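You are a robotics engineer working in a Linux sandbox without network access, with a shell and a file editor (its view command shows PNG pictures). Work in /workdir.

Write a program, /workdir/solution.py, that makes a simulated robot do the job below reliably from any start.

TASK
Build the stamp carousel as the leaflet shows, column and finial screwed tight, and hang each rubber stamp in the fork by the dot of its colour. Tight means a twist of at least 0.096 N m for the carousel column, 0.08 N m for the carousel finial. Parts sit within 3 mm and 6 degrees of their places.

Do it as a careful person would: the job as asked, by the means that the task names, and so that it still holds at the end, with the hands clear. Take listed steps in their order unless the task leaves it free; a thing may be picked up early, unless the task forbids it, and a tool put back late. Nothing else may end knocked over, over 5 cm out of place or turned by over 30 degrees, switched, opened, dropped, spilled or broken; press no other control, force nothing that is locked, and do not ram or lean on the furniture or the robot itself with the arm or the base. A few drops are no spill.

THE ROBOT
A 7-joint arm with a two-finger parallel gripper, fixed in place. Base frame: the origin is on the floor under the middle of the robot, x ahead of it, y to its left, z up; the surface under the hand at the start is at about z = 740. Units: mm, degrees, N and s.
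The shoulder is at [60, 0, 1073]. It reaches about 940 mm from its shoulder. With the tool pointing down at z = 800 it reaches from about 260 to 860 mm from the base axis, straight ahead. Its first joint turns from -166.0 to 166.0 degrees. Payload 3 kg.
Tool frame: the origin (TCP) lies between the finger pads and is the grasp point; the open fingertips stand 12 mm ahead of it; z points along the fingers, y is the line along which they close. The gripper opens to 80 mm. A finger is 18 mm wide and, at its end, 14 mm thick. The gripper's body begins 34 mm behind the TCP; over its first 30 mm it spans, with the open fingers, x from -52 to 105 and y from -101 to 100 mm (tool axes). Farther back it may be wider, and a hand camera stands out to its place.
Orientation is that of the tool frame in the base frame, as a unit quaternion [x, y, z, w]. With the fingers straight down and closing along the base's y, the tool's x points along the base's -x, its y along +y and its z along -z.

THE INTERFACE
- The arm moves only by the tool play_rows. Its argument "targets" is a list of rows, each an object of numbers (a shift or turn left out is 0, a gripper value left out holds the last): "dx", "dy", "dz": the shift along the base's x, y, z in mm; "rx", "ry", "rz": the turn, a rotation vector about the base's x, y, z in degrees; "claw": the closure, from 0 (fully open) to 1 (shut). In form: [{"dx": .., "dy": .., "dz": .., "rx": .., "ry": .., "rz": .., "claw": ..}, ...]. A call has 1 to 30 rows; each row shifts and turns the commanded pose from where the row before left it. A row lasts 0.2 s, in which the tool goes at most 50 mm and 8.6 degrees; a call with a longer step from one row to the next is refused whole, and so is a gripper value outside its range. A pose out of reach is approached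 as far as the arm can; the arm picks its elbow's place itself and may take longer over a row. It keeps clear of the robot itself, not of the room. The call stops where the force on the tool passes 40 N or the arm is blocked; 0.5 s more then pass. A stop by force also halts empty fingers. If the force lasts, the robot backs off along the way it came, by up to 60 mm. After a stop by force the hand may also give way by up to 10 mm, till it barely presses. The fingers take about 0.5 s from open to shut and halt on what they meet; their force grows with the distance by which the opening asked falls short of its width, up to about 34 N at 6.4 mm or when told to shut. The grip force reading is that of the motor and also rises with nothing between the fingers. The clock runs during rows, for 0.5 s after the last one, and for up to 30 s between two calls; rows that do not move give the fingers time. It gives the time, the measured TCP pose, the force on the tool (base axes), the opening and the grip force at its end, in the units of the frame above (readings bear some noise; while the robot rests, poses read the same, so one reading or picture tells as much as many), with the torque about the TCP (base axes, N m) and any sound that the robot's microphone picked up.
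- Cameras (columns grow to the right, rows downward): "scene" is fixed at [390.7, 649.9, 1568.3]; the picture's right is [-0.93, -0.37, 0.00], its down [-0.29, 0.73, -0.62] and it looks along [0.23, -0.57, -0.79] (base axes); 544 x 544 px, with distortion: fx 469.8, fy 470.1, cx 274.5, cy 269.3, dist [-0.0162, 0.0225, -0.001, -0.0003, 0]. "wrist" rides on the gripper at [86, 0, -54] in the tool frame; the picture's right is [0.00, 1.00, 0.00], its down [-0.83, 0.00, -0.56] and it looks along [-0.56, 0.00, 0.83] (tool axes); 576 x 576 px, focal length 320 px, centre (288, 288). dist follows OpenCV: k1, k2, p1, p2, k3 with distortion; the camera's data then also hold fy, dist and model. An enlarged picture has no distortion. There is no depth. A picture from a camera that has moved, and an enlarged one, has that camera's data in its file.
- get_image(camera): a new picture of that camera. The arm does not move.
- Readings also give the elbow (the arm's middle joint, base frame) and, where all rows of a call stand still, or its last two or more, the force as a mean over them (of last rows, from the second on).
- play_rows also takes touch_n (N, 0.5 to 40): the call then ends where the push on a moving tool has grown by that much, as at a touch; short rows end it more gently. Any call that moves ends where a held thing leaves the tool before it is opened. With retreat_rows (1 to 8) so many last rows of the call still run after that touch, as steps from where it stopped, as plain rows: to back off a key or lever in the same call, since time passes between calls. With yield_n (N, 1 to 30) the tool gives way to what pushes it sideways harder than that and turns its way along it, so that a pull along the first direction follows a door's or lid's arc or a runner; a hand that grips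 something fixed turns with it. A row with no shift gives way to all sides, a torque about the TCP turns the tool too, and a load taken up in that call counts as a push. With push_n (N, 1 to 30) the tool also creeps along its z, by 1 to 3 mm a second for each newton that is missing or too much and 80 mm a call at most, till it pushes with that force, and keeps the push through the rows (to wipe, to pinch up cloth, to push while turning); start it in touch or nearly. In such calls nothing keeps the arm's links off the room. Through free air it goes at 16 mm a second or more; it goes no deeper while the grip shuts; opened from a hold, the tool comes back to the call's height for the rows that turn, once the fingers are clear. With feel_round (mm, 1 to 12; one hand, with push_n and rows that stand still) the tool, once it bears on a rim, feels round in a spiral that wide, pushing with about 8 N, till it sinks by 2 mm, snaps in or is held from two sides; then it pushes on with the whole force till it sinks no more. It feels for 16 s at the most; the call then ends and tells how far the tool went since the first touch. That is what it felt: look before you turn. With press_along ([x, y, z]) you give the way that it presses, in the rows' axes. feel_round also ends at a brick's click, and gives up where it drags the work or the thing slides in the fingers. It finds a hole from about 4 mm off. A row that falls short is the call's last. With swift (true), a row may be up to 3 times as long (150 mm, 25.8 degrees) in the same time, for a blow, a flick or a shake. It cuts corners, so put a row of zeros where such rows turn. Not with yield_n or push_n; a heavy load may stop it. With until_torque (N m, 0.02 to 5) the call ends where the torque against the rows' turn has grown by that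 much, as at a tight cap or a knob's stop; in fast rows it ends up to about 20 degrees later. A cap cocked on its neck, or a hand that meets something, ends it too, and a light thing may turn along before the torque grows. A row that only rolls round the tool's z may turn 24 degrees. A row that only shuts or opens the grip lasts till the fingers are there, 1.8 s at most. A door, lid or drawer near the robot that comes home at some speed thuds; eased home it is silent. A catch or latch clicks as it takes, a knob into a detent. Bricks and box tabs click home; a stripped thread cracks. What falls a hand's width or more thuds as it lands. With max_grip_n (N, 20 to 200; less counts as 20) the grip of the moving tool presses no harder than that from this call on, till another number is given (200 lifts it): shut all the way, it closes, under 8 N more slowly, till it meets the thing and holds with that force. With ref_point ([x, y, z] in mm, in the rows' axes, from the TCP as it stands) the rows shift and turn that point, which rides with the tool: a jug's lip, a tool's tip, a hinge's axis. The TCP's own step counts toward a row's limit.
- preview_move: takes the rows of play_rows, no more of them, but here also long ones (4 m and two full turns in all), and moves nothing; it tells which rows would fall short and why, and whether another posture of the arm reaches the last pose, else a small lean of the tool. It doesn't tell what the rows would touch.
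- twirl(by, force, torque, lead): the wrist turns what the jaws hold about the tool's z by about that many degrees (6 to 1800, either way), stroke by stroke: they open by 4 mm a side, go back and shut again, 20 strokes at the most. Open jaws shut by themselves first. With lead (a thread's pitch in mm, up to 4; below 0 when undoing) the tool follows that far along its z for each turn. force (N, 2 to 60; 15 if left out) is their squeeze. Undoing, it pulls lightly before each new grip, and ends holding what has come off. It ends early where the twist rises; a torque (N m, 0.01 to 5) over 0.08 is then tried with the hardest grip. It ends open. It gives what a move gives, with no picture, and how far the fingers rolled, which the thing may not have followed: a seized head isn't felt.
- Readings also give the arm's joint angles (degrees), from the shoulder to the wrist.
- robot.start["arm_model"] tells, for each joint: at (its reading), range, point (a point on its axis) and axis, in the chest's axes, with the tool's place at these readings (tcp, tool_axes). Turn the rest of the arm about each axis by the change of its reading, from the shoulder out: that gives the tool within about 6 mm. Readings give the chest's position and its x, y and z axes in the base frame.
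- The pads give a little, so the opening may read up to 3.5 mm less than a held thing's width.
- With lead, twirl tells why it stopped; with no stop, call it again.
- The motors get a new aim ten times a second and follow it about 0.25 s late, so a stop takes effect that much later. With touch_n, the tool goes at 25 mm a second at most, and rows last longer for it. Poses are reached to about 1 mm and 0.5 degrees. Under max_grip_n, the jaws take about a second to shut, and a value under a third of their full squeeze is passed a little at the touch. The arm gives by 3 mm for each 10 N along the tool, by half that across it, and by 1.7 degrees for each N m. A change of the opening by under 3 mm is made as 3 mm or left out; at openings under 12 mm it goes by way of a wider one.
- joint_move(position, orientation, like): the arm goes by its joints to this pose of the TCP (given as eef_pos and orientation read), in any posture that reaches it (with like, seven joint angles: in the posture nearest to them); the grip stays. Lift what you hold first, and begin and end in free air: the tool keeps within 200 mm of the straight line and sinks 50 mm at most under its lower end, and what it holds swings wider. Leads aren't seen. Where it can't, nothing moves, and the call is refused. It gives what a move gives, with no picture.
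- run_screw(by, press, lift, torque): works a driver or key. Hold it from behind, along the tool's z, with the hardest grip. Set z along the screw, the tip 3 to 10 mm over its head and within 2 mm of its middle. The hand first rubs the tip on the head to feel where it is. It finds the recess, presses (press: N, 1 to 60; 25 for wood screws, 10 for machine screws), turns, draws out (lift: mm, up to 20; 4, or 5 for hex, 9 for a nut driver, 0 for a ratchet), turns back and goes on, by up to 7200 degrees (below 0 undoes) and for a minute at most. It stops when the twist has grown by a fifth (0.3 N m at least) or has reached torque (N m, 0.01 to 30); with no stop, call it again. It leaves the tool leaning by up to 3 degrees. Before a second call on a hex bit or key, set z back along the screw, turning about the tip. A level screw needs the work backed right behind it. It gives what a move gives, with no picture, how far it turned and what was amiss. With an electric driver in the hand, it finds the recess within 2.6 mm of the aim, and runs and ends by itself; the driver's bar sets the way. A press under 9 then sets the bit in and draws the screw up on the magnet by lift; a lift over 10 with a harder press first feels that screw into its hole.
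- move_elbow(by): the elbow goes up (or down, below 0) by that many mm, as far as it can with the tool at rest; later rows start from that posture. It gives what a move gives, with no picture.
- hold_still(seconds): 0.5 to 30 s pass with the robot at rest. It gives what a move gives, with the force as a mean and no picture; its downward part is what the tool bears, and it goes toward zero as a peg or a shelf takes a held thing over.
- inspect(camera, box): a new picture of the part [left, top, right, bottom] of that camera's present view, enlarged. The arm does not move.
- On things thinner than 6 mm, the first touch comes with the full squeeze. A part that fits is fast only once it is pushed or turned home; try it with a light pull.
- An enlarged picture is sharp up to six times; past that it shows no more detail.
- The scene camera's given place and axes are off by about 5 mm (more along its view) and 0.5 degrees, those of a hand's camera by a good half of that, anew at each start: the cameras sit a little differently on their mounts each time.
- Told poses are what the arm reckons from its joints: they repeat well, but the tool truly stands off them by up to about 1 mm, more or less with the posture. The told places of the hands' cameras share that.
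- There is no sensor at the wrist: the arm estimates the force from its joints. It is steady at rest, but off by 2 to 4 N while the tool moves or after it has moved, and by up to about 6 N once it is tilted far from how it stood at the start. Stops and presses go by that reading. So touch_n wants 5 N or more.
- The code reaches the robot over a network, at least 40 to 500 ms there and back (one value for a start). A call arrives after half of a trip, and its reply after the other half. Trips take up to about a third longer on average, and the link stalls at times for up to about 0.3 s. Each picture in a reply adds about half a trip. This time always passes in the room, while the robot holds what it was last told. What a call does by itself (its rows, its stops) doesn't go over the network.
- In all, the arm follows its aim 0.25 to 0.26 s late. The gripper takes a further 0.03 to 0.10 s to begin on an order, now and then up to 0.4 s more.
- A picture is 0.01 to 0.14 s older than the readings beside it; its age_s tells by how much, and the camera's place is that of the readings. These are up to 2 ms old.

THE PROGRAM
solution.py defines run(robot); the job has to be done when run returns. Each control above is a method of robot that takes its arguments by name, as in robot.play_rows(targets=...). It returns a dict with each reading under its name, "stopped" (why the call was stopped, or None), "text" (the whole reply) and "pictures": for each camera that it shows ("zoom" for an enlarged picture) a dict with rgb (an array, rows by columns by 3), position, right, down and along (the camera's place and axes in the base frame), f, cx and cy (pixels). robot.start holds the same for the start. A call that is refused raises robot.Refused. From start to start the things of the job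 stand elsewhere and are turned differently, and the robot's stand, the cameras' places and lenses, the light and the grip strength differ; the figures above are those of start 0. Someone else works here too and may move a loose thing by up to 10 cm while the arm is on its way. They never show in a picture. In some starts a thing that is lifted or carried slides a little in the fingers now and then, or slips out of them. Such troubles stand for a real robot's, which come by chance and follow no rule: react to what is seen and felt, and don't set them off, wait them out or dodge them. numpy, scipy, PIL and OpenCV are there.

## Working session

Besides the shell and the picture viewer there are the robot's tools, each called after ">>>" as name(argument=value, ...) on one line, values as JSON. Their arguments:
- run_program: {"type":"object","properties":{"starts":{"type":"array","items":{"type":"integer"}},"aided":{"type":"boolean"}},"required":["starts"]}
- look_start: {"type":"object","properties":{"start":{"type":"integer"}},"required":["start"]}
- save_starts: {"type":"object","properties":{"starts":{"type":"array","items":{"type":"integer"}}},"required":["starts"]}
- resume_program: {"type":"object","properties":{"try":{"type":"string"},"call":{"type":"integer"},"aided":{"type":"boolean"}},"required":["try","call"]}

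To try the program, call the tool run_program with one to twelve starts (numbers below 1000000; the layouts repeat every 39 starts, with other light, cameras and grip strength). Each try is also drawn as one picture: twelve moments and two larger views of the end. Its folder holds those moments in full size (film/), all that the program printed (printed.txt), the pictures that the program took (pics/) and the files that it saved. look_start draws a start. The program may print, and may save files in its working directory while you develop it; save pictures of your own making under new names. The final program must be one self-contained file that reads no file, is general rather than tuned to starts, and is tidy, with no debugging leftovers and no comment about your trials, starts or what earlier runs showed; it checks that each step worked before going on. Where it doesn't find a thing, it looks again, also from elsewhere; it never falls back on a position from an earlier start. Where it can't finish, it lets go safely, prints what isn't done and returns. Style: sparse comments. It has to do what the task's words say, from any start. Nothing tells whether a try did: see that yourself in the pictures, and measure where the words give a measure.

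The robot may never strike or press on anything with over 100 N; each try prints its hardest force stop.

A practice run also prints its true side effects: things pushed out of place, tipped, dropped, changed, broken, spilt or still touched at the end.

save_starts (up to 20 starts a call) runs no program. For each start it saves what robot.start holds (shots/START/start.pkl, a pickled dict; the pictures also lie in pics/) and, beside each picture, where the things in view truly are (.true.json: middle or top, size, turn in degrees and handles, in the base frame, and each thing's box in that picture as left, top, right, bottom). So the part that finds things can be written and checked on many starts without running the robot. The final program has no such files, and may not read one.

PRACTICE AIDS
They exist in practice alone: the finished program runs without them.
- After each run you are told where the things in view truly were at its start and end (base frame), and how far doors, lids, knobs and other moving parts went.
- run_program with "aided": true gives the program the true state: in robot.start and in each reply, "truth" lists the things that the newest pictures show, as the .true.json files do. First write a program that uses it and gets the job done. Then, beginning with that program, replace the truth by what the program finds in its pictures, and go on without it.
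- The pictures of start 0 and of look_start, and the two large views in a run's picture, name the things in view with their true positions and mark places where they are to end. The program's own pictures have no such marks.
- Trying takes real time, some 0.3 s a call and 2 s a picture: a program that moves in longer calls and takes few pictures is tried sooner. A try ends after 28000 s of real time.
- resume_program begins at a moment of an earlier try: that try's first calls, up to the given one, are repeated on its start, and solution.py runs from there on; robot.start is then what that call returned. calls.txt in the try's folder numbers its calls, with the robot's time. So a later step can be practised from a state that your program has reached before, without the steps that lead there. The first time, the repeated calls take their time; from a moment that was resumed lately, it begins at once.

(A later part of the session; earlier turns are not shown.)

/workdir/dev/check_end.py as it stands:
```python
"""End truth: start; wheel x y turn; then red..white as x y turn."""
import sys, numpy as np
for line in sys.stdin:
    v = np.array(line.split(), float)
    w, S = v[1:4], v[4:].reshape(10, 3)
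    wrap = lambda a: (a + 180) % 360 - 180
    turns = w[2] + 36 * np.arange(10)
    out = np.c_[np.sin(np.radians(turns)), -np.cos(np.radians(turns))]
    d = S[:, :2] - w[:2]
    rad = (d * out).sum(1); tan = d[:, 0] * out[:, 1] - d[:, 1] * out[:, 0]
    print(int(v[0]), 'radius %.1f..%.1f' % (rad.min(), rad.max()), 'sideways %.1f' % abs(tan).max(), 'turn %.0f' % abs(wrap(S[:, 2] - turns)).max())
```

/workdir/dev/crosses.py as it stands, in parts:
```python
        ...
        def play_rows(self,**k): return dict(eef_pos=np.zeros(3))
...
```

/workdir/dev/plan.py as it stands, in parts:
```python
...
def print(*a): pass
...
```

>>> run_program(starts=[112,113,114,115,116,117,118,119,120,121,122,123], aided=false)

```text
start 112: the program ran to its end; ended at 1814 s after 947 calls; force stops 0; side effects: none; picture: runs/038_start112/film.png
truly, at the start (base frame, mm): carousel wheel middle [696.0, 352.0, 755.0], turned -90.0 degrees; brass collar middle [545.0, 153.0, 744.0], turned -75.0 degrees; red rubber stamp middle [492.0, -41.0, 776.0], turned -129.0 degrees; orange rubber stamp middle [634.0, -122.0, 776.0], turned -115.0 degrees; yellow rubber stamp middle [668.0, -22.0, 776.0], turned 46.0 degrees; green rubber stamp middle [536.0, 46.0, 776.0], turned 108.0 degrees; blue rubber stamp middle [729.0, 37.0, 776.0], turned -39.0 degrees; purple rubber stamp middle [747.0, -67.0, 776.0], turned -114.0 degrees; pink rubber stamp middle [498.0, -125.0, 776.0], turned 10.0 degrees; brown rubber stamp middle [662.0, -183.0, 776.0], turned -62.0 degrees; black rubber stamp middle [786.0, -127.0, 776.0], turned -47.0 degrees; white rubber stamp middle [554.0, -37.0, 776.0], turned 88.0 degrees; carousel column middle [439.0, 176.0, 757.0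], turned 125.0 degrees; carousel finial middle [486.0, 315.0, 755.0], turned 105.0 degrees
truly, at the end (base frame, mm): carousel wheel middle [661.0, 149.0, 883.0], turned -165.0 degrees; brass collar middle [660.0, 149.0, 903.0], turned 30.0 degrees; red rubber stamp middle [639.0, 228.0, 861.0], turned -164.0 degrees; orange rubber stamp middle [597.0, 201.0, 861.0], turned -130.0 degrees; yellow rubber stamp middle [580.0, 154.0, 861.0], turned -94.0 degrees; green rubber stamp middle [593.0, 105.0, 861.0], turned -57.0 degrees; blue rubber stamp middle [633.0, 73.0, 861.0], turned -21.0 degrees; purple rubber stamp middle [683.0, 71.0, 861.0], turned 15.0 degrees; pink rubber stamp middle [725.0, 99.0, 861.0], turned 52.0 degrees; brown rubber stamp middle [744.0, 146.0, 861.0], turned 87.0 degrees; black rubber stamp middle [730.0, 195.0, 861.0], turned 123.0 degrees; white rubber stamp middle [690.0, 225.0, 861.0], turned 160.0 degrees; carousel column middle [660.0, 150.0, 843.0], turned -13.0 degrees; carousel finial middle [660.0, 150.0, 923.0], turned -30.0 degrees
The carousel is built and all stamps hang.

start 113: the program ran to its end; ended at 1435 s after 805 calls; force stops 0; side effects: none; picture: runs/038_start113/film.png
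truly, at the start (base frame, mm): carousel wheel middle [651.0, 530.0, 755.0], turned -145.0 degrees; brass collar middle [390.0, 461.0, 744.0], turned 98.0 degrees; red rubber stamp middle [577.0, -99.0, 776.0], turned -133.0 degrees; orange rubber stamp middle [688.0, -62.0, 776.0], turned -86.0 degrees; yellow rubber stamp middle [489.0, 103.0, 776.0], turned 55.0 degrees; green rubber stamp middle [516.0, 4.0, 776.0], turned -15.0 degrees; blue rubber stamp middle [714.0, 152.0, 776.0], turned 115.0 degrees; purple rubber stamp middle [759.0, 69.0, 776.0], turned -121.0 degrees; pink rubber stamp middle [596.0, -40.0, 776.0], turned -31.0 degrees; brown rubber stamp middle [462.0, -219.0, 776.0], turned 173.0 degrees; black rubber stamp middle [639.0, -214.0, 776.0], turned -159.0 degrees; white rubber stamp middle [398.0, 48.0, 776.0], turned -113.0 degrees; carousel column middle [384.0, 301.0, 757.0], turned 95.0 degrees; carousel finial middle [404.0, 515.0, 755.0], turned 140.0 degrees; carousel foot middle [610.0, 200.0, 761.0], turned -90.0 degrees
truly, at the end (base frame, mm): carousel wheel middle [610.0, 200.0, 883.0], turned 58.0 degrees; brass collar middle [610.0, 200.0, 903.0], turned 142.0 degrees; red rubber stamp middle [681.0, 157.0, 861.0], turned 60.0 degrees; orange rubber stamp middle [693.0, 207.0, 861.0], turned 95.0 degrees; yellow rubber stamp middle [673.0, 254.0, 861.0], turned 131.0 degrees; green rubber stamp middle [630.0, 281.0, 861.0], turned 166.0 degrees; blue rubber stamp middle [580.0, 276.0, 861.0], turned -158.0 degrees; purple rubber stamp middle [540.0, 244.0, 861.0], turned -122.0 degrees; pink rubber stamp middle [529.0, 195.0, 861.0], turned -86.0 degrees; brown rubber stamp middle [548.0, 148.0, 861.0], turned -50.0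 degrees; black rubber stamp middle [592.0, 121.0, 861.0], turned -13.0 degrees; white rubber stamp middle [642.0, 125.0, 861.0], turned 23.0 degrees; carousel column middle [610.0, 200.0, 844.0], turned 5.0 degrees; carousel finial middle [610.0, 200.0, 923.0], turned -71.0 degrees; carousel foot middle [610.0, 200.0, 761.0], turned -90.0 degrees
The carousel is built and all stamps hang.

start 114: the program ran to its end; ended at 1484 s after 798 calls; force stops 0; side effects: none; picture: runs/038_start114/film.png
truly, at the start (base frame, mm): carousel wheel middle [407.0, 717.0, 755.0], turned -121.0 degrees; brass collar middle [414.0, 372.0, 744.0], turned -48.0 degrees; red rubber stamp middle [765.0, 97.0, 776.0], turned -74.0 degrees; orange rubber stamp middle [832.0, 195.0, 776.0], turned -20.0 degrees; yellow rubber stamp middle [510.0, 165.0, 776.0], turned -54.0 degrees; green rubber stamp middle [612.0, 181.0, 776.0], turned -76.0 degrees; blue rubber stamp middle [718.0, 453.0, 776.0], turned -110.0 degrees; purple rubber stamp middle [864.0, 246.0, 776.0], turned 41.0 degrees; pink rubber stamp middle [713.0, 26.0, 776.0], turned 118.0 degrees; brown rubber stamp middle [830.0, 64.0, 776.0], turned -39.0 degrees; black rubber stamp middle [731.0, 185.0, 776.0], turned -91.0 degrees; white rubber stamp middle [566.0, 92.0, 776.0], turned 152.0 degrees; carousel column middle [503.0, 452.0, 757.0], turned 150.0 degrees; carousel finial middle [334.0, 491.0, 755.0], turned -103.0 degrees
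truly, at the end (base frame, mm): carousel wheel middle [643.0, 360.0, 883.0], turned 70.0 degrees; brass collar middle [643.0, 360.0, 903.0], turned 33.0 degrees; red rubber stamp middle [722.0, 333.0, 861.0], turned 71.0 degrees; orange rubber stamp middle [723.0, 384.0, 861.0], turned 107.0 degrees; yellow rubber stamp middle [694.0, 426.0, 861.0], turned 142.0 degrees; green rubber stamp middle [646.0, 443.0, 861.0], turned 178.0 degrees; blue rubber stamp middle [598.0, 427.0, 861.0], turned -146.0 degrees; purple rubber stamp middle [567.0, 388.0, 861.0], turned -110.0 degrees; pink rubber stamp middle [565.0, 337.0, 861.0], turned -74.0 degrees; brown rubber stamp middle [594.0, 295.0, 861.0], turned -38.0 degrees; black rubber stamp middle [642.0, 279.0, 861.0], turned -1.0 degrees; white rubber stamp middle [690.0, 293.0, 861.0], turned 36.0 degrees; carousel column middle [643.0, 359.0, 843.0], turned -34.0 degrees; carousel finial middle [643.0, 359.0, 923.0], turned -56.0 degrees
The carousel is built and all stamps hang.

start 115: the program ran to its end; ended at 1859 s after 890 calls; force stops 0; side effects: none; picture: runs/038_start115/film.png
truly, at the start (base frame, mm): carousel wheel middle [207.0, 836.0, 755.0], turned -48.0 degrees; brass collar middle [211.0, 545.0, 744.0], turned -122.0 degrees; red rubber stamp middle [561.0, 411.0, 776.0], turned -135.0 degrees; orange rubber stamp middle [585.0, 612.0, 776.0], turned -72.0 degrees; yellow rubber stamp middle [308.0, 498.0, 776.0], turned -142.0 degrees; green rubber stamp middle [500.0, 570.0, 776.0], turned 66.0 degrees; blue rubber stamp middle [404.0, 447.0, 776.0], turned 142.0 degrees; purple rubber stamp middle [558.0, 485.0, 776.0], turned -27.0 degrees; pink rubber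 stamp middle [394.0, 272.0, 776.0], turned 102.0 degrees; brown rubber stamp middle [635.0, 317.0, 776.0], turned -31.0 degrees; black rubber stamp middle [628.0, 463.0, 776.0], turned -72.0 degrees; white rubber stamp middle [413.0, 337.0, 776.0], turned -67.0 degrees; carousel column middle [105.0, 651.0, 757.0], turned -176.0 degrees; carousel finial middle [33.0, 684.0, 755.0], turned 40.0 degrees; carousel foot middle [361.0, 643.0, 761.0], turned -45.0 degrees
truly, at the end (base frame, mm): carousel wheel middle [360.0, 643.0, 883.0], turned 104.0 degrees; brass collar middle [360.0, 643.0, 903.0], turned -165.0 degrees; red rubber stamp middle [440.0, 663.0, 861.0], turned 104.0 degrees; orange rubber stamp middle [413.0, 707.0, 861.0], turned 140.0 degrees; yellow rubber stamp middle [366.0, 726.0, 861.0], turned 175.0 degrees; green rubber stamp middle [317.0, 714.0, 861.0], turned -148.0 degrees; blue rubber stamp middle [285.0, 675.0, 861.0], turned -113.0 degrees; purple rubber stamp middle [279.0, 624.0, 861.0], turned -77.0 degrees; pink rubber stamp middle [306.0, 581.0, 861.0], turned -41.0 degrees; brown rubber stamp middle [354.0, 561.0, 861.0], turned -4.0 degrees; black rubber stamp middle [403.0, 574.0, 861.0], turned 32.0 degrees; white rubber stamp middle [436.0, 612.0, 861.0], turned 69.0 degrees; carousel column middle [360.0, 643.0, 843.0], turned -12.0 degrees; carousel finial middle [360.0, 643.0, 923.0], turned -89.0 degrees; carousel foot middle [360.0, 643.0, 761.0], turned -45.0 degrees
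Trying again: the blue stamp slipped out of the fingers
The carousel is built and all stamps hang.

start 116: the program ran to its end; ended at 1959 s after 1021 calls; force stops 0; side effects: none; picture: runs/038_start116/film.png
truly, at the start (base frame, mm): carousel wheel middle [313.0, 783.0, 755.0], turned -58.0 degrees; brass collar middle [495.0, 716.0, 744.0], turned 147.0 degrees; red rubber stamp middle [705.0, 259.0, 776.0], turned -67.0 degrees; orange rubber stamp middle [690.0, 497.0, 776.0], turned -15.0 degrees; yellow rubber stamp middle [621.0, 469.0, 776.0], turned 106.0 degrees; green rubber stamp middle [577.0, 269.0, 776.0], turned -42.0 degrees; blue rubber stamp middle [680.0, 400.0, 776.0], turned 103.0 degrees; purple rubber stamp middle [625.0, 310.0, 776.0], turned -79.0 degrees; pink rubber stamp middle [527.0, 112.0, 776.0], turned 4.0 degrees; brown rubber stamp middle [662.0, 175.0, 776.0], turned -26.0 degrees; black rubber stamp middle [767.0, 349.0, 776.0], turned 24.0 degrees; white rubber stamp middle [438.0, 231.0, 776.0], turned -152.0 degrees; carousel column middle [358.0, 412.0, 757.0], turned 55.0 degrees; carousel finial middle [200.0, 538.0, 755.0], turned 147.0 degrees
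truly, at the end (base frame, mm): carousel wheel middle [502.0, 501.0, 883.0], turned -130.0 degrees; brass collar middle [502.0, 501.0, 903.0], turned -101.0 degrees; red rubber stamp middle [440.0, 553.0, 861.0], turned -130.0 degrees; orange rubber stamp middle [421.0, 507.0, 861.0], turned -94.0 degrees; yellow rubber stamp middle [433.0, 459.0, 861.0], turned -59.0 degrees; green rubber stamp middle [472.0, 426.0, 861.0], turned -22.0 degrees; blue rubber stamp middle [523.0, 422.0, 861.0], turned 14.0 degrees; purple rubber stamp middle [565.0, 449.0, 861.0], turned 50.0 degrees; pink rubber stamp middle [584.0, 496.0, 861.0], turned 86.0 degrees; brown rubber stamp middle [572.0, 545.0, 861.0], turned 123.0 degrees; black rubber stamp middle [533.0, 578.0, 861.0], turned 158.0 degrees; white rubber stamp middle [483.0, 580.0, 861.0], turned -166.0 degrees; carousel column middle [502.0, 501.0, 843.0], turned -12.0 degrees; carousel finial middle [502.0, 501.0, 923.0], turned -167.0 degrees
Trying again: the column slipped out of the fingers
Trying again: the column slipped out of the fingers
The carousel is built and all stamps hang.

start 117: the program ran to its end; ended at 1759 s after 915 calls; force stops 0; side effects: none; picture: runs/038_start117/film.png
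truly, at the start (base frame, mm): carousel wheel middle [728.0, 353.0, 755.0], turned -93.0 degrees; brass collar middle [535.0, 286.0, 744.0], turned -84.0 degrees; red rubber stamp middle [589.0, -112.0, 776.0], turned 65.0 degrees; orange rubber stamp middle [718.0, -108.0, 776.0], turned 27.0 degrees; yellow rubber stamp middle [469.0, -22.0, 776.0], turned 31.0 degrees; green rubber stamp middle [519.0, 98.0, 776.0], turned -95.0 degrees; blue rubber stamp middle [612.0, -35.0, 776.0], turned 25.0 degrees; purple rubber stamp middle [795.0, 91.0, 776.0], turned -24.0 degrees; pink rubber stamp middle [519.0, -98.0, 776.0], turned 148.0 degrees; brown rubber stamp middle [747.0, -261.0, 776.0], turned -86.0 degrees; black rubber stamp middle [583.0, -251.0, 776.0], turned 90.0 degrees; white rubber stamp middle [642.0, -194.0, 776.0], turned -161.0 degrees; carousel column middle [437.0, 126.0, 757.0], turned -72.0 degrees; carousel finial middle [387.0, 407.0, 755.0], turned -166.0 degrees; carousel foot middle [660.0, 100.0, 761.0], turned -90.0 degrees
truly, at the end (base frame, mm): carousel wheel middle [661.0, 100.0, 883.0], turned -168.0 degrees; brass collar middle [660.0, 100.0, 903.0], turned 136.0 degrees; red rubber stamp middle [644.0, 180.0, 861.0], turned -168.0 degrees; orange rubber stamp middle [600.0, 156.0, 861.0], turned -133.0 degrees; yellow rubber stamp middle [580.0, 110.0, 861.0], turned -98.0 degrees; green rubber stamp middle [590.0, 60.0, 861.0], turned -60.0 degrees; blue rubber stamp middle [627.0, 26.0, 861.0], turned -24.0 degrees; purple rubber stamp middle [677.0, 20.0, 861.0], turned 12.0 degrees; pink rubber stamp middle [721.0, 45.0, 861.0], turned 47.0 degrees; brown rubber stamp middle [742.0, 91.0, 861.0], turned 84.0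 degrees; black rubber stamp middle [733.0, 140.0, 861.0], turned 120.0 degrees; white rubber stamp middle [694.0, 174.0, 861.0], turned 156.0 degrees; carousel column middle [660.0, 100.0, 843.0], turned 0.0 degrees; carousel finial middle [660.0, 100.0, 923.0], turned -174.0 degrees; carousel foot middle [660.0, 100.0, 761.0], turned -90.0 degrees
The carousel is built and all stamps hang.

start 118: the program ran to its end; ended at 1772 s after 983 calls; force stops 0; side effects: none; picture: runs/038_start118/film.png
truly, at the start (base frame, mm): carousel wheel middle [694.0, 525.0, 755.0], turned -124.0 degrees; brass collar middle [523.0, 349.0, 744.0], turned -147.0 degrees; red rubber stamp middle [573.0, -146.0, 776.0], turned 175.0 degrees; orange rubber stamp middle [741.0, -163.0, 776.0], turned -90.0 degrees; yellow rubber stamp middle [446.0, 8.0, 776.0], turned -162.0 degrees; green rubber stamp middle [549.0, -36.0, 776.0], turned -104.0 degrees; blue rubber stamp middle [682.0, -11.0, 776.0], turned -80.0 degrees; purple rubber stamp middle [660.0, -89.0, 776.0], turned -157.0 degrees; pink rubber stamp middle [411.0, -199.0, 776.0], turned 7.0 degrees; brown rubber stamp middle [544.0, -234.0, 776.0], turned -94.0 degrees; black rubber stamp middle [721.0, -233.0, 776.0], turned -93.0 degrees; white rubber stamp middle [483.0, -66.0, 776.0], turned -84.0 degrees; carousel column middle [500.0, 149.0, 757.0], turned 138.0 degrees; carousel finial middle [389.0, 142.0, 755.0], turned -132.0 degrees; carousel foot middle [610.0, 100.0, 761.0], turned -90.0 degrees
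truly, at the end (base frame, mm): carousel wheel middle [609.0, 100.0, 883.0], turned -168.0 degrees; brass collar middle [609.0, 100.0, 903.0], turned -18.0 degrees; red rubber stamp middle [592.0, 180.0, 861.0], turned -168.0 degrees; orange rubber stamp middle [549.0, 156.0, 861.0], turned -133.0 degrees; yellow rubber stamp middle [529.0, 110.0, 861.0], turned -98.0 degrees; green rubber stamp middle [539.0, 60.0, 861.0], turned -60.0 degrees; blue rubber stamp middle [577.0, 26.0, 861.0], turned -24.0 degrees; purple rubber stamp middle [627.0, 20.0, 861.0], turned 12.0 degrees; pink rubber stamp middle [671.0, 46.0, 861.0], turned 48.0 degrees; brown rubber stamp middle [691.0, 92.0, 861.0], turned 84.0 degrees; black rubber stamp middle [681.0, 141.0, 861.0], turned 120.0 degrees; white rubber stamp middle [643.0, 175.0, 861.0], turned 156.0 degrees; carousel column middle [609.0, 100.0, 843.0], turned -2.0 degrees; carousel finial middle [609.0, 100.0, 923.0], turned -166.0 degrees; carousel foot middle [609.0, 100.0, 761.0], turned -91.0 degrees
Trying again: the wheel is not where it was
Trying again: the wheel is not where it was
The carousel is built and all stamps hang.

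start 119: the program ran to its end; ended at 1546 s after 876 calls; force stops 0; side effects: none; picture: runs/038_start119/film.png
truly, at the start (base frame, mm): carousel wheel middle [649.0, 473.0, 755.0], turned 16.0 degrees; brass collar middle [371.0, 545.0, 744.0], turned 108.0 degrees; red rubber stamp middle [455.0, -13.0, 776.0], turned 150.0 degrees; orange rubber stamp middle [626.0, -58.0, 776.0], turned -103.0 degrees; yellow rubber stamp middle [376.0, 186.0, 776.0], turned 13.0 degrees; green rubber stamp middle [443.0, 101.0, 776.0], turned -105.0 degrees; blue rubber stamp middle [765.0, 119.0, 776.0], turned -5.0 degrees; purple rubber stamp middle [660.0, 87.0, 776.0], turned -112.0 degrees; pink rubber stamp middle [410.0, 47.0, 776.0], turned 19.0 degrees; brown rubber stamp middle [580.0, -99.0, 776.0], turned 90.0 degrees; black rubber stamp middle [563.0, -172.0, 776.0], turned 97.0 degrees; white rubber stamp middle [480.0, 46.0, 776.0], turned -17.0 degrees; carousel column middle [479.0, 429.0, 757.0], turned -95.0 degrees; carousel finial middle [318.0, 343.0, 755.0], turned -152.0 degrees
truly, at the end (base frame, mm): carousel wheel middle [611.0, 250.0, 883.0], turned -154.0 degrees; brass collar middle [610.0, 250.0, 903.0], turned 104.0 degrees; red rubber stamp middle [574.0, 323.0, 861.0], turned -154.0 degrees; orange rubber stamp middle [539.0, 288.0, 861.0], turned -119.0 degrees; yellow rubber stamp middle [530.0, 239.0, 861.0], turned -84.0 degrees; green rubber stamp middle [553.0, 193.0, 861.0], turned -46.0 degrees; blue rubber stamp middle [597.0, 169.0, 861.0], turned -10.0 degrees; purple rubber stamp middle [647.0, 177.0, 861.0], turned 26.0 degrees; pink rubber stamp middle [683.0, 212.0, 861.0], turned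 62.0 degrees; brown rubber stamp middle [692.0, 262.0, 861.0], turned 99.0 degrees; black rubber stamp middle [670.0, 308.0, 861.0], turned 135.0 degrees; white rubber stamp middle [624.0, 330.0, 861.0], turned 170.0 degrees; carousel column middle [610.0, 250.0, 843.0], turned 9.0 degrees; carousel finial middle [610.0, 250.0, 923.0], turned 26.0 degrees
The carousel is built and all stamps hang.

start 120: the program ran to its end; ended at 1995 s after 1117 calls; force stops 0; side effects: none; picture: runs/038_start120/film.png
truly, at the start (base frame, mm): carousel wheel middle [727.0, 525.0, 755.0], turned -5.0 degrees; brass collar middle [759.0, 231.0, 744.0], turned 161.0 degrees; red rubber stamp middle [585.0, -101.0, 776.0], turned -108.0 degrees; orange rubber stamp middle [650.0, -80.0, 776.0], turned -70.0 degrees; yellow rubber stamp middle [544.0, 170.0, 776.0], turned -144.0 degrees; green rubber stamp middle [502.0, 66.0, 776.0], turned 58.0 degrees; blue rubber stamp middle [665.0, 85.0, 776.0], turned -114.0 degrees; purple rubber stamp middle [761.0, 80.0, 776.0], turned -119.0 degrees; pink rubber stamp middle [441.0, -50.0, 776.0], turned 6.0 degrees; brown rubber stamp middle [669.0, -213.0, 776.0], turned -29.0 degrees; black rubber stamp middle [727.0, -158.0, 776.0], turned -101.0 degrees; white rubber stamp middle [575.0, 58.0, 776.0], turned 108.0 degrees; carousel column middle [484.0, 300.0, 757.0], turned -178.0 degrees; carousel finial middle [545.0, 490.0, 755.0], turned -18.0 degrees
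truly, at the end (base frame, mm): carousel wheel middle [659.0, 201.0, 883.0], turned 57.0 degrees; brass collar middle [659.0, 201.0, 903.0], turned 176.0 degrees; red rubber stamp middle [729.0, 157.0, 861.0], turned 58.0 degrees; orange rubber stamp middle [742.0, 206.0, 861.0], turned 94.0 degrees; yellow rubber stamp middle [723.0, 254.0, 861.0], turned 129.0 degrees; green rubber stamp middle [681.0, 280.0, 861.0], turned 166.0 degrees; blue rubber stamp middle [630.0, 277.0, 861.0], turned -160.0 degrees; purple rubber stamp middle [591.0, 245.0, 861.0], turned -123.0 degrees; pink rubber stamp middle [578.0, 196.0, 861.0], turned -88.0 degrees; brown rubber stamp middle [597.0, 150.0, 861.0], turned -51.0 degrees; black rubber stamp middle [640.0, 122.0, 861.0], turned -14.0 degrees; white rubber stamp middle [690.0, 125.0, 861.0], turned 22.0 degrees; carousel column middle [659.0, 200.0, 843.0], turned -24.0 degrees; carousel finial middle [659.0, 200.0, 923.0], turned -164.0 degrees
Trying again: the yellow stamp slipped out of the fingers
Trying again: the orange stamp slipped out of the fingers
Trying again: the blue stamp slipped out of the fingers
The carousel is built and all stamps hang.

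start 121: the program ran to its end; ended at 1719 s after 903 calls; force stops 0; side effects: none; picture: runs/038_start121/film.png
truly, at the start (base frame, mm): carousel wheel middle [398.0, 680.0, 755.0], turned 48.0 degrees; brass collar middle [571.0, 604.0, 744.0], turned -89.0 degrees; red rubber stamp middle [574.0, 143.0, 776.0], turned -56.0 degrees; orange rubber stamp middle [765.0, 311.0, 776.0], turned -63.0 degrees; yellow rubber stamp middle [639.0, 276.0, 776.0], turned 41.0 degrees; green rubber stamp middle [717.0, 252.0, 776.0], turned -23.0 degrees; blue rubber stamp middle [697.0, 458.0, 776.0], turned -169.0 degrees; purple rubber stamp middle [803.0, 230.0, 776.0], turned 55.0 degrees; pink rubber stamp middle [691.0, 182.0, 776.0], turned 72.0 degrees; brown rubber stamp middle [812.0, 97.0, 776.0], turned 120.0 degrees; black rubber stamp middle [896.0, 257.0, 776.0], turned -2.0 degrees; white rubber stamp middle [710.0, 119.0, 776.0], turned 87.0 degrees; carousel column middle [322.0, 413.0, 757.0], turned 110.0 degrees; carousel finial middle [166.0, 661.0, 755.0], turned -88.0 degrees
truly, at the end (base frame, mm): carousel wheel middle [573.0, 431.0, 883.0], turned -139.0 degrees; brass collar middle [573.0, 430.0, 903.0], turned 16.0 degrees; red rubber stamp middle [518.0, 491.0, 861.0], turned -138.0 degrees; orange rubber stamp middle [493.0, 449.0, 861.0], turned -104.0 degrees; yellow rubber stamp middle [498.0, 399.0, 861.0], turned -67.0 degrees; green rubber stamp middle [531.0, 360.0, 861.0], turned -30.0 degrees; blue rubber stamp middle [581.0, 349.0, 861.0], turned 6.0 degrees; purple rubber stamp middle [628.0, 369.0, 861.0], turned 42.0 degrees; pink rubber stamp middle [652.0, 413.0, 861.0], turned 78.0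 degrees; brown rubber stamp middle [649.0, 464.0, 861.0], turned 114.0 degrees; black rubber stamp middle [615.0, 501.0, 861.0], turned 150.0 degrees; white rubber stamp middle [565.0, 511.0, 861.0], turned -175.0 degrees; carousel column middle [572.0, 431.0, 843.0], turned -23.0 degrees; carousel finial middle [572.0, 431.0, 923.0], turned 75.0 degrees
The carousel is built and all stamps hang.

start 122: the program ran to its end; ended at 1779 s after 835 calls; force stops 0; side effects: none; picture: runs/038_start122/film.png
truly, at the start (base frame, mm): carousel wheel middle [707.0, 421.0, 755.0], turned -157.0 degrees; brass collar middle [419.0, 150.0, 744.0], turned -72.0 degrees; red rubber stamp middle [694.0, -29.0, 776.0], turned 18.0 degrees; orange rubber stamp middle [839.0, -86.0, 776.0], turned -144.0 degrees; yellow rubber stamp middle [535.0, 77.0, 776.0], turned 82.0 degrees; green rubber stamp middle [729.0, 73.0, 776.0], turned -109.0 degrees; blue rubber stamp middle [600.0, 96.0, 776.0], turned 66.0 degrees; purple rubber stamp middle [814.0, 25.0, 776.0], turned -78.0 degrees; pink rubber stamp middle [634.0, -154.0, 776.0], turned 178.0 degrees; brown rubber stamp middle [607.0, -92.0, 776.0], turned -19.0 degrees; black rubber stamp middle [717.0, -146.0, 776.0], turned -178.0 degrees; white rubber stamp middle [639.0, 34.0, 776.0], turned 65.0 degrees; carousel column middle [459.0, 396.0, 757.0], turned 173.0 degrees; carousel finial middle [650.0, 616.0, 755.0], turned -50.0 degrees; carousel foot middle [660.0, 200.0, 761.0], turned -90.0 degrees
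truly, at the end (base frame, mm): carousel wheel middle [660.0, 201.0, 883.0], turned 57.0 degrees; brass collar middle [660.0, 201.0, 903.0], turned -37.0 degrees; red rubber stamp middle [730.0, 157.0, 861.0], turned 57.0 degrees; orange rubber stamp middle [743.0, 207.0, 861.0], turned 93.0 degrees; yellow rubber stamp middle [724.0, 254.0, 861.0], turned 129.0 degrees; green rubber stamp middle [681.0, 281.0, 861.0], turned 165.0 degrees; blue rubber stamp middle [631.0, 278.0, 861.0], turned -159.0 degrees; purple rubber stamp middle [591.0, 246.0, 861.0], turned -123.0 degrees; pink rubber stamp middle [579.0, 198.0, 861.0], turned -88.0 degrees; brown rubber stamp middle [596.0, 151.0, 861.0], turned -51.0 degrees; black rubber stamp middle [639.0, 123.0, 861.0], turned -15.0 degrees; white rubber stamp middle [690.0, 125.0, 861.0], turned 22.0 degrees; carousel column middle [660.0, 201.0, 844.0], turned -21.0 degrees; carousel finial middle [660.0, 201.0, 923.0], turned 113.0 degrees; carousel foot middle [660.0, 201.0, 761.0], turned -91.0 degrees
The carousel is built and all stamps hang.

start 123: the program ran to its end; ended at 2020 s after 994 calls; force stops 0; side effects: none; picture: runs/038_start123/film.png
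truly, at the start (base frame, mm): carousel wheel middle [771.0, 468.0, 755.0], turned 33.0 degrees; brass collar middle [527.0, 123.0, 744.0], turned 59.0 degrees; red rubber stamp middle [619.0, -152.0, 776.0], turned -132.0 degrees; orange rubber stamp middle [855.0, -8.0, 776.0], turned 35.0 degrees; yellow rubber stamp middle [635.0, 39.0, 776.0], turned 100.0 degrees; green rubber stamp middle [578.0, -14.0, 776.0], turned -102.0 degrees; blue rubber stamp middle [818.0, 81.0, 776.0], turned 102.0 degrees; purple rubber stamp middle [784.0, -108.0, 776.0], turned -78.0 degrees; pink rubber stamp middle [507.0, -184.0, 776.0], turned 73.0 degrees; brown rubber stamp middle [622.0, -260.0, 776.0], turned 74.0 degrees; black rubber stamp middle [688.0, -170.0, 776.0], turned -92.0 degrees; white rubber stamp middle [483.0, 26.0, 776.0], turned -17.0 degrees; carousel column middle [569.0, 253.0, 757.0], turned 4.0 degrees; carousel finial middle [580.0, 489.0, 755.0], turned -21.0 degrees; carousel foot middle [710.0, 150.0, 761.0], turned -90.0 degrees
truly, at the end (base frame, mm): carousel wheel middle [710.0, 149.0, 883.0], turned -166.0 degrees; brass collar middle [710.0, 149.0, 903.0], turned 147.0 degrees; red rubber stamp middle [690.0, 229.0, 861.0], turned -165.0 degrees; orange rubber stamp middle [647.0, 202.0, 861.0], turned -130.0 degrees; yellow rubber stamp middle [629.0, 155.0, 861.0], turned -95.0 degrees; green rubber stamp middle [641.0, 105.0, 861.0], turned -58.0 degrees; blue rubber stamp middle [681.0, 74.0, 861.0], turned -22.0 degrees; purple rubber stamp middle [731.0, 70.0, 861.0], turned 14.0 degrees; pink rubber stamp middle [773.0, 98.0, 861.0], turned 51.0 degrees; brown rubber stamp middle [793.0, 145.0, 861.0], turned 86.0 degrees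; black rubber stamp middle [780.0, 193.0, 861.0], turned 122.0 degrees; white rubber stamp middle [740.0, 225.0, 861.0], turned 158.0 degrees; carousel column middle [709.0, 150.0, 843.0], turned -48.0 degrees; carousel finial middle [709.0, 150.0, 923.0], turned -90.0 degrees; carousel foot middle [709.0, 150.0, 761.0], turned -90.0 degrees
Trying again: the fingers did not close on the wheel
The carousel is built and all stamps hang.
```

```bash
cd /workdir && for s in 113 122 118; do echo == $s; grep -n 'twirl' runs/038_start$s/calls.txt; done; sed -n 84,104p runs/038_start113/calls.txt; ls runs/038_start118/pics | wc -l; ls runs/038_start118/pics | head -8; cat dev/load.py
```

```text
== 113
99:99 221.1 s twirl
100:100 279.0 s twirl
106:106 300.4 s twirl
312:312 666.5 s twirl
313:313 726.6 s twirl
314:314 791.7 s twirl
315:315 805.2 s twirl
321:321 829.0 s twirl
== 122
96:96 245.6 s twirl
97:97 291.4 s twirl
103:103 316.5 s twirl
336:336 809.3 s twirl
337:337 872.7 s twirl
338:338 932.2 s twirl
344:344 954.6 s twirl
== 118
140:140 286.0 s twirl
141:141 346.3 s twirl
142:142 367.1 s twirl
148:148 391.7 s twirl
377:377 805.0 s twirl
378:378 869.1 s twirl
379:379 916.0 s twirl
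385:385 940.4 s twirl
84 134.7 s play_rows
85 135.9 s play_rows
86 136.9 s hold_still
87 137.0 s inspect
88 140.6 s joint_move
89 141.6 s hold_still
90 141.7 s inspect
91 145.3 s joint_move
92 146.4 s hold_still
93 146.4 s inspect
94 147.7 s play_rows
95 149.5 s joint_move
96 152.1 s play_rows
97 153.0 s play_rows
98 153.8 s play_rows
99 221.1 s twirl
100 279.0 s twirl
101 283.9 s play_rows
102 284.9 s play_rows
103 286.3 s play_rows
104 288.4 s play_rows
442
000_scene.json
000_scene.png
000_wrist.json
000_wrist.png
003_wrist.json
003_wrist.png
007_wrist.json
007_wrist.png
import pickle,glob,json,re,numpy as np,cv2
for f in ('a_base','b_arm','c_vision'): exec(open(f'/workdir/src/{f}.py').read())
np.set_printoptions(precision=2,suppress=True,linewidth=200)
def calls(run):
    out=[]
    with open(f'/workdir/runs/{run}/calls.pkl','rb') as f:
        while True:
            try: out.append(pickle.load(f))
            except EOFError: return out
def shots(run):
    """index of call -> png file, and the calls"""
    C=calls(run); files=sorted(glob.glob(f'/workdir/runs/{run}/pics/*.png'),key=lambda f:int(f.split('/')[-1].split('_')[0]))[2:]
    idx=[i for i,(n,kw,r) in enumerate(C) if n in('inspect','get_image') and not isinstance(r,str)]
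    assert len(idx)==len(files),(len(idx),len(files))
    return dict(zip(idx,files)),C
def view(run,i,cam,F=None,C=None):
    if F is None: F,C=shots(run)
    p=dict(list(C[i][2]['pictures'].values())[0]); p['rgb']=cv2.imread(F[i])[...,::-1]
    w=[r['width'] for n,kw,r in C[:i] if not isinstance(r,str) and 'width' in r][-1]
    return View(p,cam,w)
def show(run,a,b):
    F,C=shots(run)
    for i in range(a,min(b,len(C))):
        n,kw,r=C[i]
        if isinstance(r,str): print(i,n,'REFUSED',r,kw)
        elif i in F: print(i,n,F[i].split('/')[-1])
        else: print(i,n,r['time_s'],r['eef_pos'],'F',r['wrist_force'],'w',r['width'],'q',np.round(r['joint angles']).astype(int),(r['stopped'] or '')[:70],{k:v for k,v in kw.items() if k not in('targets','position','orientation','like')})
def at(run,t):
    return next(i for i,(n,kw,r) in enumerate(calls(run)) if not isinstance(r,str) and r.get('time_s',0)>=t)
def sheet(files,out='/tmp/m.png',cols=4,size=320,gain=True):
    ims=[cv2.resize(cv2.imread(f) if isinstance(f,str) else f,(size,size),interpolation=cv2.INTER_AREA) for f in files]
    if gain: ims=[np.clip(im*(110/im.mean()),0,255).astype(np.uint8) for im in ims]
    while len(ims)%cols: ims.append(ims[0]*0)
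    cv2.imwrite(out,np.vstack([np.hstack(ims[i:i+cols]) for i in range(0,len(ims),cols)]))
def overlay(v,parts,others=(),size=640):
    im=np.clip(v.rgb*(110/v.rgb.mean()),0,255).astype(np.uint8)[...,::-1].copy(); k=size/im.shape[0]
    im=cv2.resize(im,(size,size))
    for part in parts:
        s,n,_=outline(v,part,others)
        for u in v.project(s): cv2.circle(im,tuple(((u+.5)*k-.5).round().astype(int).tolist()),1,(0,255,0),-1)
    return im
```

```bash
cd /workdir && python3 dev/check_end.py <<'EOF'
112 661 149 -165 639 228 -164 597 201 -130 580 154 -94 593 105 -57 633 73 -21 683 71 15 725 99 52 744 146 87 730 195 123 690 225 160
113 610 200 58 681 157 60 693 207 95 673 254 131 630 281 166 580 276 -158 540 244 -122 529 195 -86 548 148 -50 592 121 -13 642 125 23
114 643 360 70 722 333 71 723 384 107 694 426 142 646 443 178 598 427 -146 567 388 -110 565 337 -74 594 295 -38 642 279 -1 690 293 36
115 360 643 104 440 663 104 413 707 140 366 726 175 317 714 -148 285 675 -113 279 624 -77 306 581 -41 354 561 -4 403 574 32 436 612 69
116 502 501 -130 440 553 -130 421 507 -94 433 459 -59 472 426 -22 523 422 14 565 449 50 584 496 86 572 545 123 533 578 158 483 580 -166
117 661 100 -168 644 180 -168 600 156 -133 580 110 -98 590 60 -60 627 26 -24 677 20 12 721 45 47 742 91 84 733 140 120 694 174 156
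118 609 100 -168 592 180 -168 549 156 -133 529 110 -98 539 60 -60 577 26 -24 627 20 12 671 46 48 691 92 84 681 141 120 643 175 156
119 611 250 -154 574 323 -154 539 288 -119 530 239 -84 553 193 -46 597 169 -10 647 177 26 683 212 62 692 262 99 670 308 135 624 330 170
120 659 201 57 729 157 58 742 206 94 723 254 129 681 280 166 630 277 -160 591 245 -123 578 196 -88 597 150 -51 640 122 -14 690 125 22
121 573 431 -139 518 491 -138 493 449 -104 498 399 -67 531 360 -30 581 349 6 628 369 42 652 413 78 649 464 114 615 501 150 565 511 -175
122 660 201 57 730 157 57 743 207 93 724 254 129 681 281 165 631 278 -159 591 246 -123 579 198 -88 596 151 -51 639 123 -15 690 125 22
123 710 149 -166 690 229 -165 647 202 -130 629 155 -95 641 105 -58 681 74 -22 731 70 14 773 98 51 793 145 86 780 193 122 740 225 158
EOF
cat src/b_arm.py | sed -n 75,178p
```

```text
112 radius 81.0..83.0 sideways 1.4 turn 1
113 radius 80.9..83.4 sideways 1.6 turn 2
114 radius 80.7..83.5 sideways 1.8 turn 2
115 radius 81.3..83.2 sideways 1.6 turn 1
116 radius 80.8..83.0 sideways 1.3 turn 1
117 radius 81.0..82.8 sideways 1.5 turn 2
118 radius 80.6..82.9 sideways 1.6 turn 2
119 radius 81.0..82.7 sideways 1.3 turn 2
120 radius 80.3..83.1 sideways 2.1 turn 1
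121 radius 80.4..82.9 sideways 2.1 turn 1
122 radius 80.8..83.2 sideways 1.6 turn 1
123 radius 80.4..83.1 sideways 1.8 turn 1
        elbow, wrist = points[3], points[5]
        spine = [(*(wrist + share * (elbow - wrist)), 66) for share in np.linspace(0, 1, 7)]
        cheeks = [(*(wrist + share * (elbow - wrist) + side * axes[5]), 52) for side in (-70, 70) for share in (0, 0.2)]
        return np.array(spine + cheeks + [(*(wrist + points[6]) / 2, 62)])


class Hand:
    """The robot's controls, in absolute poses."""

    def __init__(self, robot):
        self.robot, self.arm, self.camera = robot, Arm(robot.start), Camera()
        self.still = True
        self.note(robot.start)

    def note(self, reply, aim=None):
        self.reply, self.stopped = reply, reply["stopped"]
        self.p, self.R = np.array(reply["eef_pos"], float), Rotation.from_quat(reply["orientation"]).as_matrix()
        self.q, self.width = np.array(reply["joint angles"], float), reply["width"]
        self.force = np.array(reply["wrist_force"], float)
        miss = np.inf if aim is None or self.stopped else norm(aim[0] - self.p)
        self.aim = aim if miss < 2.5 else (self.p, self.R)
        return miss < 14

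    def call(self, control, aim=None, **arguments):
        self.still = control == "hold_still"
        try:
            return self.note(getattr(self.robot, control)(**arguments), aim)
        except self.robot.Refused as refusal:
            raise Trouble(f"{control} was refused: {refusal}") from None

    def follow(self, poses, **options):
        for first in range(0, len(poses), 30):
            rows, (p, R) = [], self.aim
            for next_p, next_R in poses[first:first + 30]:
                change = np.r_[next_p - p, rotvec(next_R @ R.T)]
                rows.append(dict(zip(("dx", "dy", "dz", "rx", "ry", "rz"), change.tolist())))
                p, R = next_p, next_R
            if not self.call("play_rows", (p, R), targets=rows, **options):
                return False
        return True

    def line(self, p, R=None, speed=120, **options):
        start_p, start_R = self.aim
        spin = rotvec((start_R if R is None else R) @ start_R.T)
        count = 1 + int(max(norm(p - start_p) / (0.2 * speed), norm(spin) / 7))
        steps = [0.4] + [1] * (count - 1) + [0.6, 0.25] if speed > 30 else [1] * count
        shares = np.cumsum(steps) / sum(steps)
        return self.follow([(start_p + s * (p - start_p), turn(s * spin) @ start_R) for s in shares], **options)

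    def shift(self, by, speed=120, **options):
        return self.line(self.aim[0] + by, None, speed, **options)

    def orbit(self, centre, angle, rate=8):
        """Turns the tool about the upright line through `centre`."""
        start_p, start_R = self.aim
        steps = [0.25, 0.6] + [1] * (1 + int(abs(angle) / (0.2 * rate))) + [0.7, 0.4, 0.2]
        turns = [turn(Z, share * angle) for share in np.cumsum(steps) / sum(steps)]
        return self.follow([(centre + R @ (start_p - centre), R @ start_R) for R in turns])

    def joints(self, p, R, q):
        """Goes straight through joint space: in one move or, if that is refused, row by row."""
        try:
            return self.call("joint_move", (p, R), position=p.tolist(),
                             orientation=Rotation.from_matrix(R).as_quat().tolist(), like=q.tolist())
        except Trouble:
            path = np.linspace(self.q, q, 3 + int(abs(q - self.q) @ LEVERS / 5))
            return self.follow([self.arm.forward(step)[:2] for step in path[1:-1]] + [(p, R)])

    def unwind(self):
        """Raises an elbow that has swung out, after rolling the tool away from its stop."""
        if abs(self.q[2]) > 45:
            away = turn(Z, 40 * np.sign(self.q[6] - self.arm.mid_roll))
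            self.shift(50 * Z, 25, touch_n=10)
            self.line(self.aim[0], away @ self.aim[1], 25, touch_n=10)
            self.call("move_elbow", by=400)

    def jaws(self, width):
        self.call("play_rows", self.aim, targets=[{"claw": float(np.clip(1 - width / 80, 0, 1))}])

    def shut_on(self, diameter):
        self.jaws(0)
        return diameter - 4 < self.width < diameter + 2

    def come_to_rest(self):
        if not self.still:
            self.call("hold_still", self.aim, seconds=0.5)

    def picture(self):
        self.come_to_rest()
        return View(self.robot.get_image(camera="wrist")["pictures"]["wrist"], self.camera, self.width)

    def close_up(self, points, margin=10):
        """An enlarged picture that takes in the given points."""
        self.come_to_rest()
        local = ((points - self.p) @ self.R - LENS) @ LENS_AXES
        depth = np.maximum(local[:, 2:], 30)
        uv, pad = 288 + 320 * local[:, :2] / depth, 320 * margin / depth
        low, high = np.clip((uv - pad).min(0), 0, 576), np.clip((uv + pad).max(0), 0, 576)
        half = int(np.clip((high - low).max() / 2, 56, 288))
        if half > 260:
            return self.picture()
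        u, v = np.clip((low + high) / 2, half, 576 - half).astype(int).tolist()
        reply = self.robot.inspect(camera="wrist", box=[u - half, v - half, u + half, v + half])
        return View(reply["pictures"]["zoom"], self.camera, self.width)
```

```bash
cd /workdir && cat > dev/exp_tight.py <<'EOF'
import numpy as np
def show(robot, tag):
    r = robot.get_image(camera="scene")
    r2 = robot.get_image(camera="wrist")
    seen = {t["name"]: t for x in (r, r2) for t in (x["truth"] if isinstance(x["truth"], list) else x["truth"]["things"])}
    print(tag, [(n, seen[n]["centre"], seen[n]["yaw"]) for n in ("carousel column", "carousel foot") if n in seen])
def brief(tag, r):
    print("  ", tag, r["eef_pos"], "q7", r["joint angles"][6], "w", r["width"], "T", r["wrist_torque"], r.get("fingers rolled"), (r["stopped"] or "")[:90])
def run(robot):
    brief("start", robot.start)
    show(robot, "as left")
    for k in range(2):
        robot.play_rows(targets=[{"claw": 0.7}])
        robot.play_rows(targets=[{"rz": 8}] * 5)
        brief("shut", robot.play_rows(targets=[{"claw": 1}]))
        brief("push", robot.play_rows(targets=[{}] * 4, push_n=14))
        brief("turn", robot.play_rows(targets=[{"rz": -2}] * 20, push_n=14))
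        brief("rest", robot.hold_still(seconds=1))
        show(robot, "after more")
    robot.play_rows(targets=[{"claw": 0.7}])
    brief("shut", robot.play_rows(targets=[{"claw": 1}]))
    robot.play_rows(targets=[{}] * 4, push_n=14)
    for k in range(6):
        robot.play_rows(targets=[{"rz": 1}] * 4, push_n=14)
        brief("undo", robot.hold_still(seconds=1))
        show(robot, "undone %d" % (4 * k + 4))
    robot.play_rows(targets=[{"claw": 0.5}])
EOF
cp dev/exp_tight.py solution.py
```

```text
(no output)
```

>>> resume_program(try="038_start113", call=106, aided=true)

```text
start 113: the program ran to its end; ended at 347 s after 46 calls; force stops 0; side effects: none; picture: runs/039_start113/film.png
truly, at the start (base frame, mm): carousel wheel middle [651.0, 530.0, 755.0], turned -145.0 degrees; brass collar middle [390.0, 461.0, 744.0], turned 98.0 degrees; red rubber stamp middle [577.0, -99.0, 776.0], turned -133.0 degrees; orange rubber stamp middle [688.0, -62.0, 776.0], turned -86.0 degrees; yellow rubber stamp middle [489.0, 103.0, 776.0], turned 55.0 degrees; green rubber stamp middle [516.0, 4.0, 776.0], turned -15.0 degrees; blue rubber stamp middle [714.0, 152.0, 776.0], turned 115.0 degrees; purple rubber stamp middle [759.0, 69.0, 776.0], turned -121.0 degrees; pink rubber stamp middle [596.0, -40.0, 776.0], turned -31.0 degrees; brown rubber stamp middle [462.0, -219.0, 776.0], turned 173.0 degrees; black rubber stamp middle [639.0, -214.0, 776.0], turned -159.0 degrees; white rubber stamp middle [398.0, 48.0, 776.0], turned -113.0 degrees; carousel column middle [384.0, 301.0, 757.0], turned 95.0 degrees; carousel finial middle [404.0, 515.0, 755.0], turned 140.0 degrees; carousel foot middle [610.0, 200.0, 761.0], turned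 -90.0 degrees
truly, at the end (base frame, mm): carousel wheel middle [651.0, 530.0, 755.0], turned -145.0 degrees; brass collar middle [390.0, 461.0, 744.0], turned 98.0 degrees; red rubber stamp middle [577.0, -99.0, 776.0], turned -133.0 degrees; orange rubber stamp middle [688.0, -62.0, 776.0], turned -86.0 degrees; yellow rubber stamp middle [489.0, 103.0, 776.0], turned 55.0 degrees; green rubber stamp middle [516.0, 4.0, 776.0], turned -15.0 degrees; blue rubber stamp middle [714.0, 152.0, 776.0], turned 115.0 degrees; purple rubber stamp middle [759.0, 69.0, 776.0], turned -121.0 degrees; pink rubber stamp middle [596.0, -40.0, 776.0], turned -31.0 degrees; brown rubber stamp middle [462.0, -219.0, 776.0], turned 173.0 degrees; black rubber stamp middle [639.0, -214.0, 776.0], turned -159.0 degrees; white rubber stamp middle [398.0, 48.0, 776.0], turned -113.0 degrees; carousel column middle [610.0, 200.0, 844.0], turned 20.0 degrees; carousel finial middle [404.0, 515.0, 755.0], turned 140.0 degrees; carousel foot middle [610.0, 200.0, 761.0], turned -90.0 degrees; carousel leaflet middle [921.0, 306.0, 873.0], turned -93.0 degrees
   start [610.2, 200.0, 891.4] q7 -100.1 w 17.8 T [0.18, 0.13, 0.05] 2.0 the twist at the wrist rose to the torque asked for
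as left [('carousel column', [610.0, 200.0, 844.0], 14.0), ('carousel foot', [610.0, 200.0, 761.0], -90.0)]
   shut [610.4, 200.3, 891.6] q7 -137.3 w 9.8 T [0.22, 0.23, -0.04] None 
   push [610.6, 200.5, 891.6] q7 -137.2 w 9.8 T [0.23, 0.37, -0.07] None 
   turn [610.5, 199.8, 891.1] q7 -100.6 w 10.0 T [0.04, 0.26, 0.32] None 
   rest [610.5, 199.8, 891.1] q7 -100.4 w 10.0 T [0.03, 0.24, 0.18] None 
after more [('carousel column', [610.0, 200.0, 843.0], -2.0), ('carousel foot', [610.0, 200.0, 761.0], -90.0)]
   shut [610.1, 200.1, 884.5] q7 -137.1 w 9.8 T [0.28, 0.37, 0.16] None 
   push [610.2, 200.2, 884.4] q7 -137.0 w 9.8 T [0.2, 0.45, 0.15] None 
   turn [610.7, 199.2, 884.4] q7 -100.2 w 10.0 T [0.31, 0.33, 0.16] None 
   rest [610.8, 199.3, 884.4] q7 -100.1 w 10.0 T [0.35, 0.29, 0.1] None 
after more [('carousel column', [610.0, 200.0, 843.0], -3.0), ('carousel foot', [610.0, 200.0, 761.0], -90.0)]
   shut [610.7, 199.2, 884.4] q7 -100.1 w 10.0 T [0.26, 0.24, 0.0] None 
   undo [610.9, 199.3, 884.4] q7 -103.3 w 10.0 T [0.02, 0.17, -0.16] None 
undone 4 [('carousel column', [610.0, 200.0, 843.0], 1.0), ('carousel foot', [610.0, 200.0, 761.0], -90.0)]
   undo [611.0, 199.5, 884.4] q7 -106.7 w 10.0 T [0.23, 0.25, 0.0] None 
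undone 8 [('carousel column', [610.0, 200.0, 844.0], 4.0), ('carousel foot', [610.0, 200.0, 761.0], -90.0)]
   undo [611.1, 199.5, 884.4] q7 -110.7 w 10.0 T [0.04, 0.25, 0.01] None 
undone 12 [('carousel column', [610.0, 200.0, 844.0], 8.0), ('carousel foot', [610.0, 200.0, 761.0], -90.0)]
   undo [611.1, 199.6, 884.5] q7 -114.2 w 10.0 T [0.26, 0.23, 0.04] None 
undone 16 [('carousel column', [610.0, 200.0, 844.0], 12.0), ('carousel foot', [610.0, 200.0, 761.0], -90.0)]
   undo [611.1, 199.7, 884.6] q7 -117.8 w 10.0 T [-0.03, 0.12, 0.03] None 
undone 20 [('carousel column', [610.0, 200.0, 844.0], 16.0), ('carousel foot', [610.0, 200.0, 761.0], -90.0)]
   undo [611.2, 199.6, 884.6] q7 -121.9 w 10.0 T [-0.19, 0.23, 0.11] None 
undone 24 [('carousel column', [610.0, 200.0, 844.0], 20.0), ('carousel foot', [610.0, 200.0, 761.0], -90.0)]
```

```bash
cd /workdir && cp dev/old/solution_037.py solution.py && md5sum solution.py && ls -t runs | head -3
```

```text
e7f3076977a6c894a4d11cc00982e712  solution.py
039_start113
038_start120
038_start116
```

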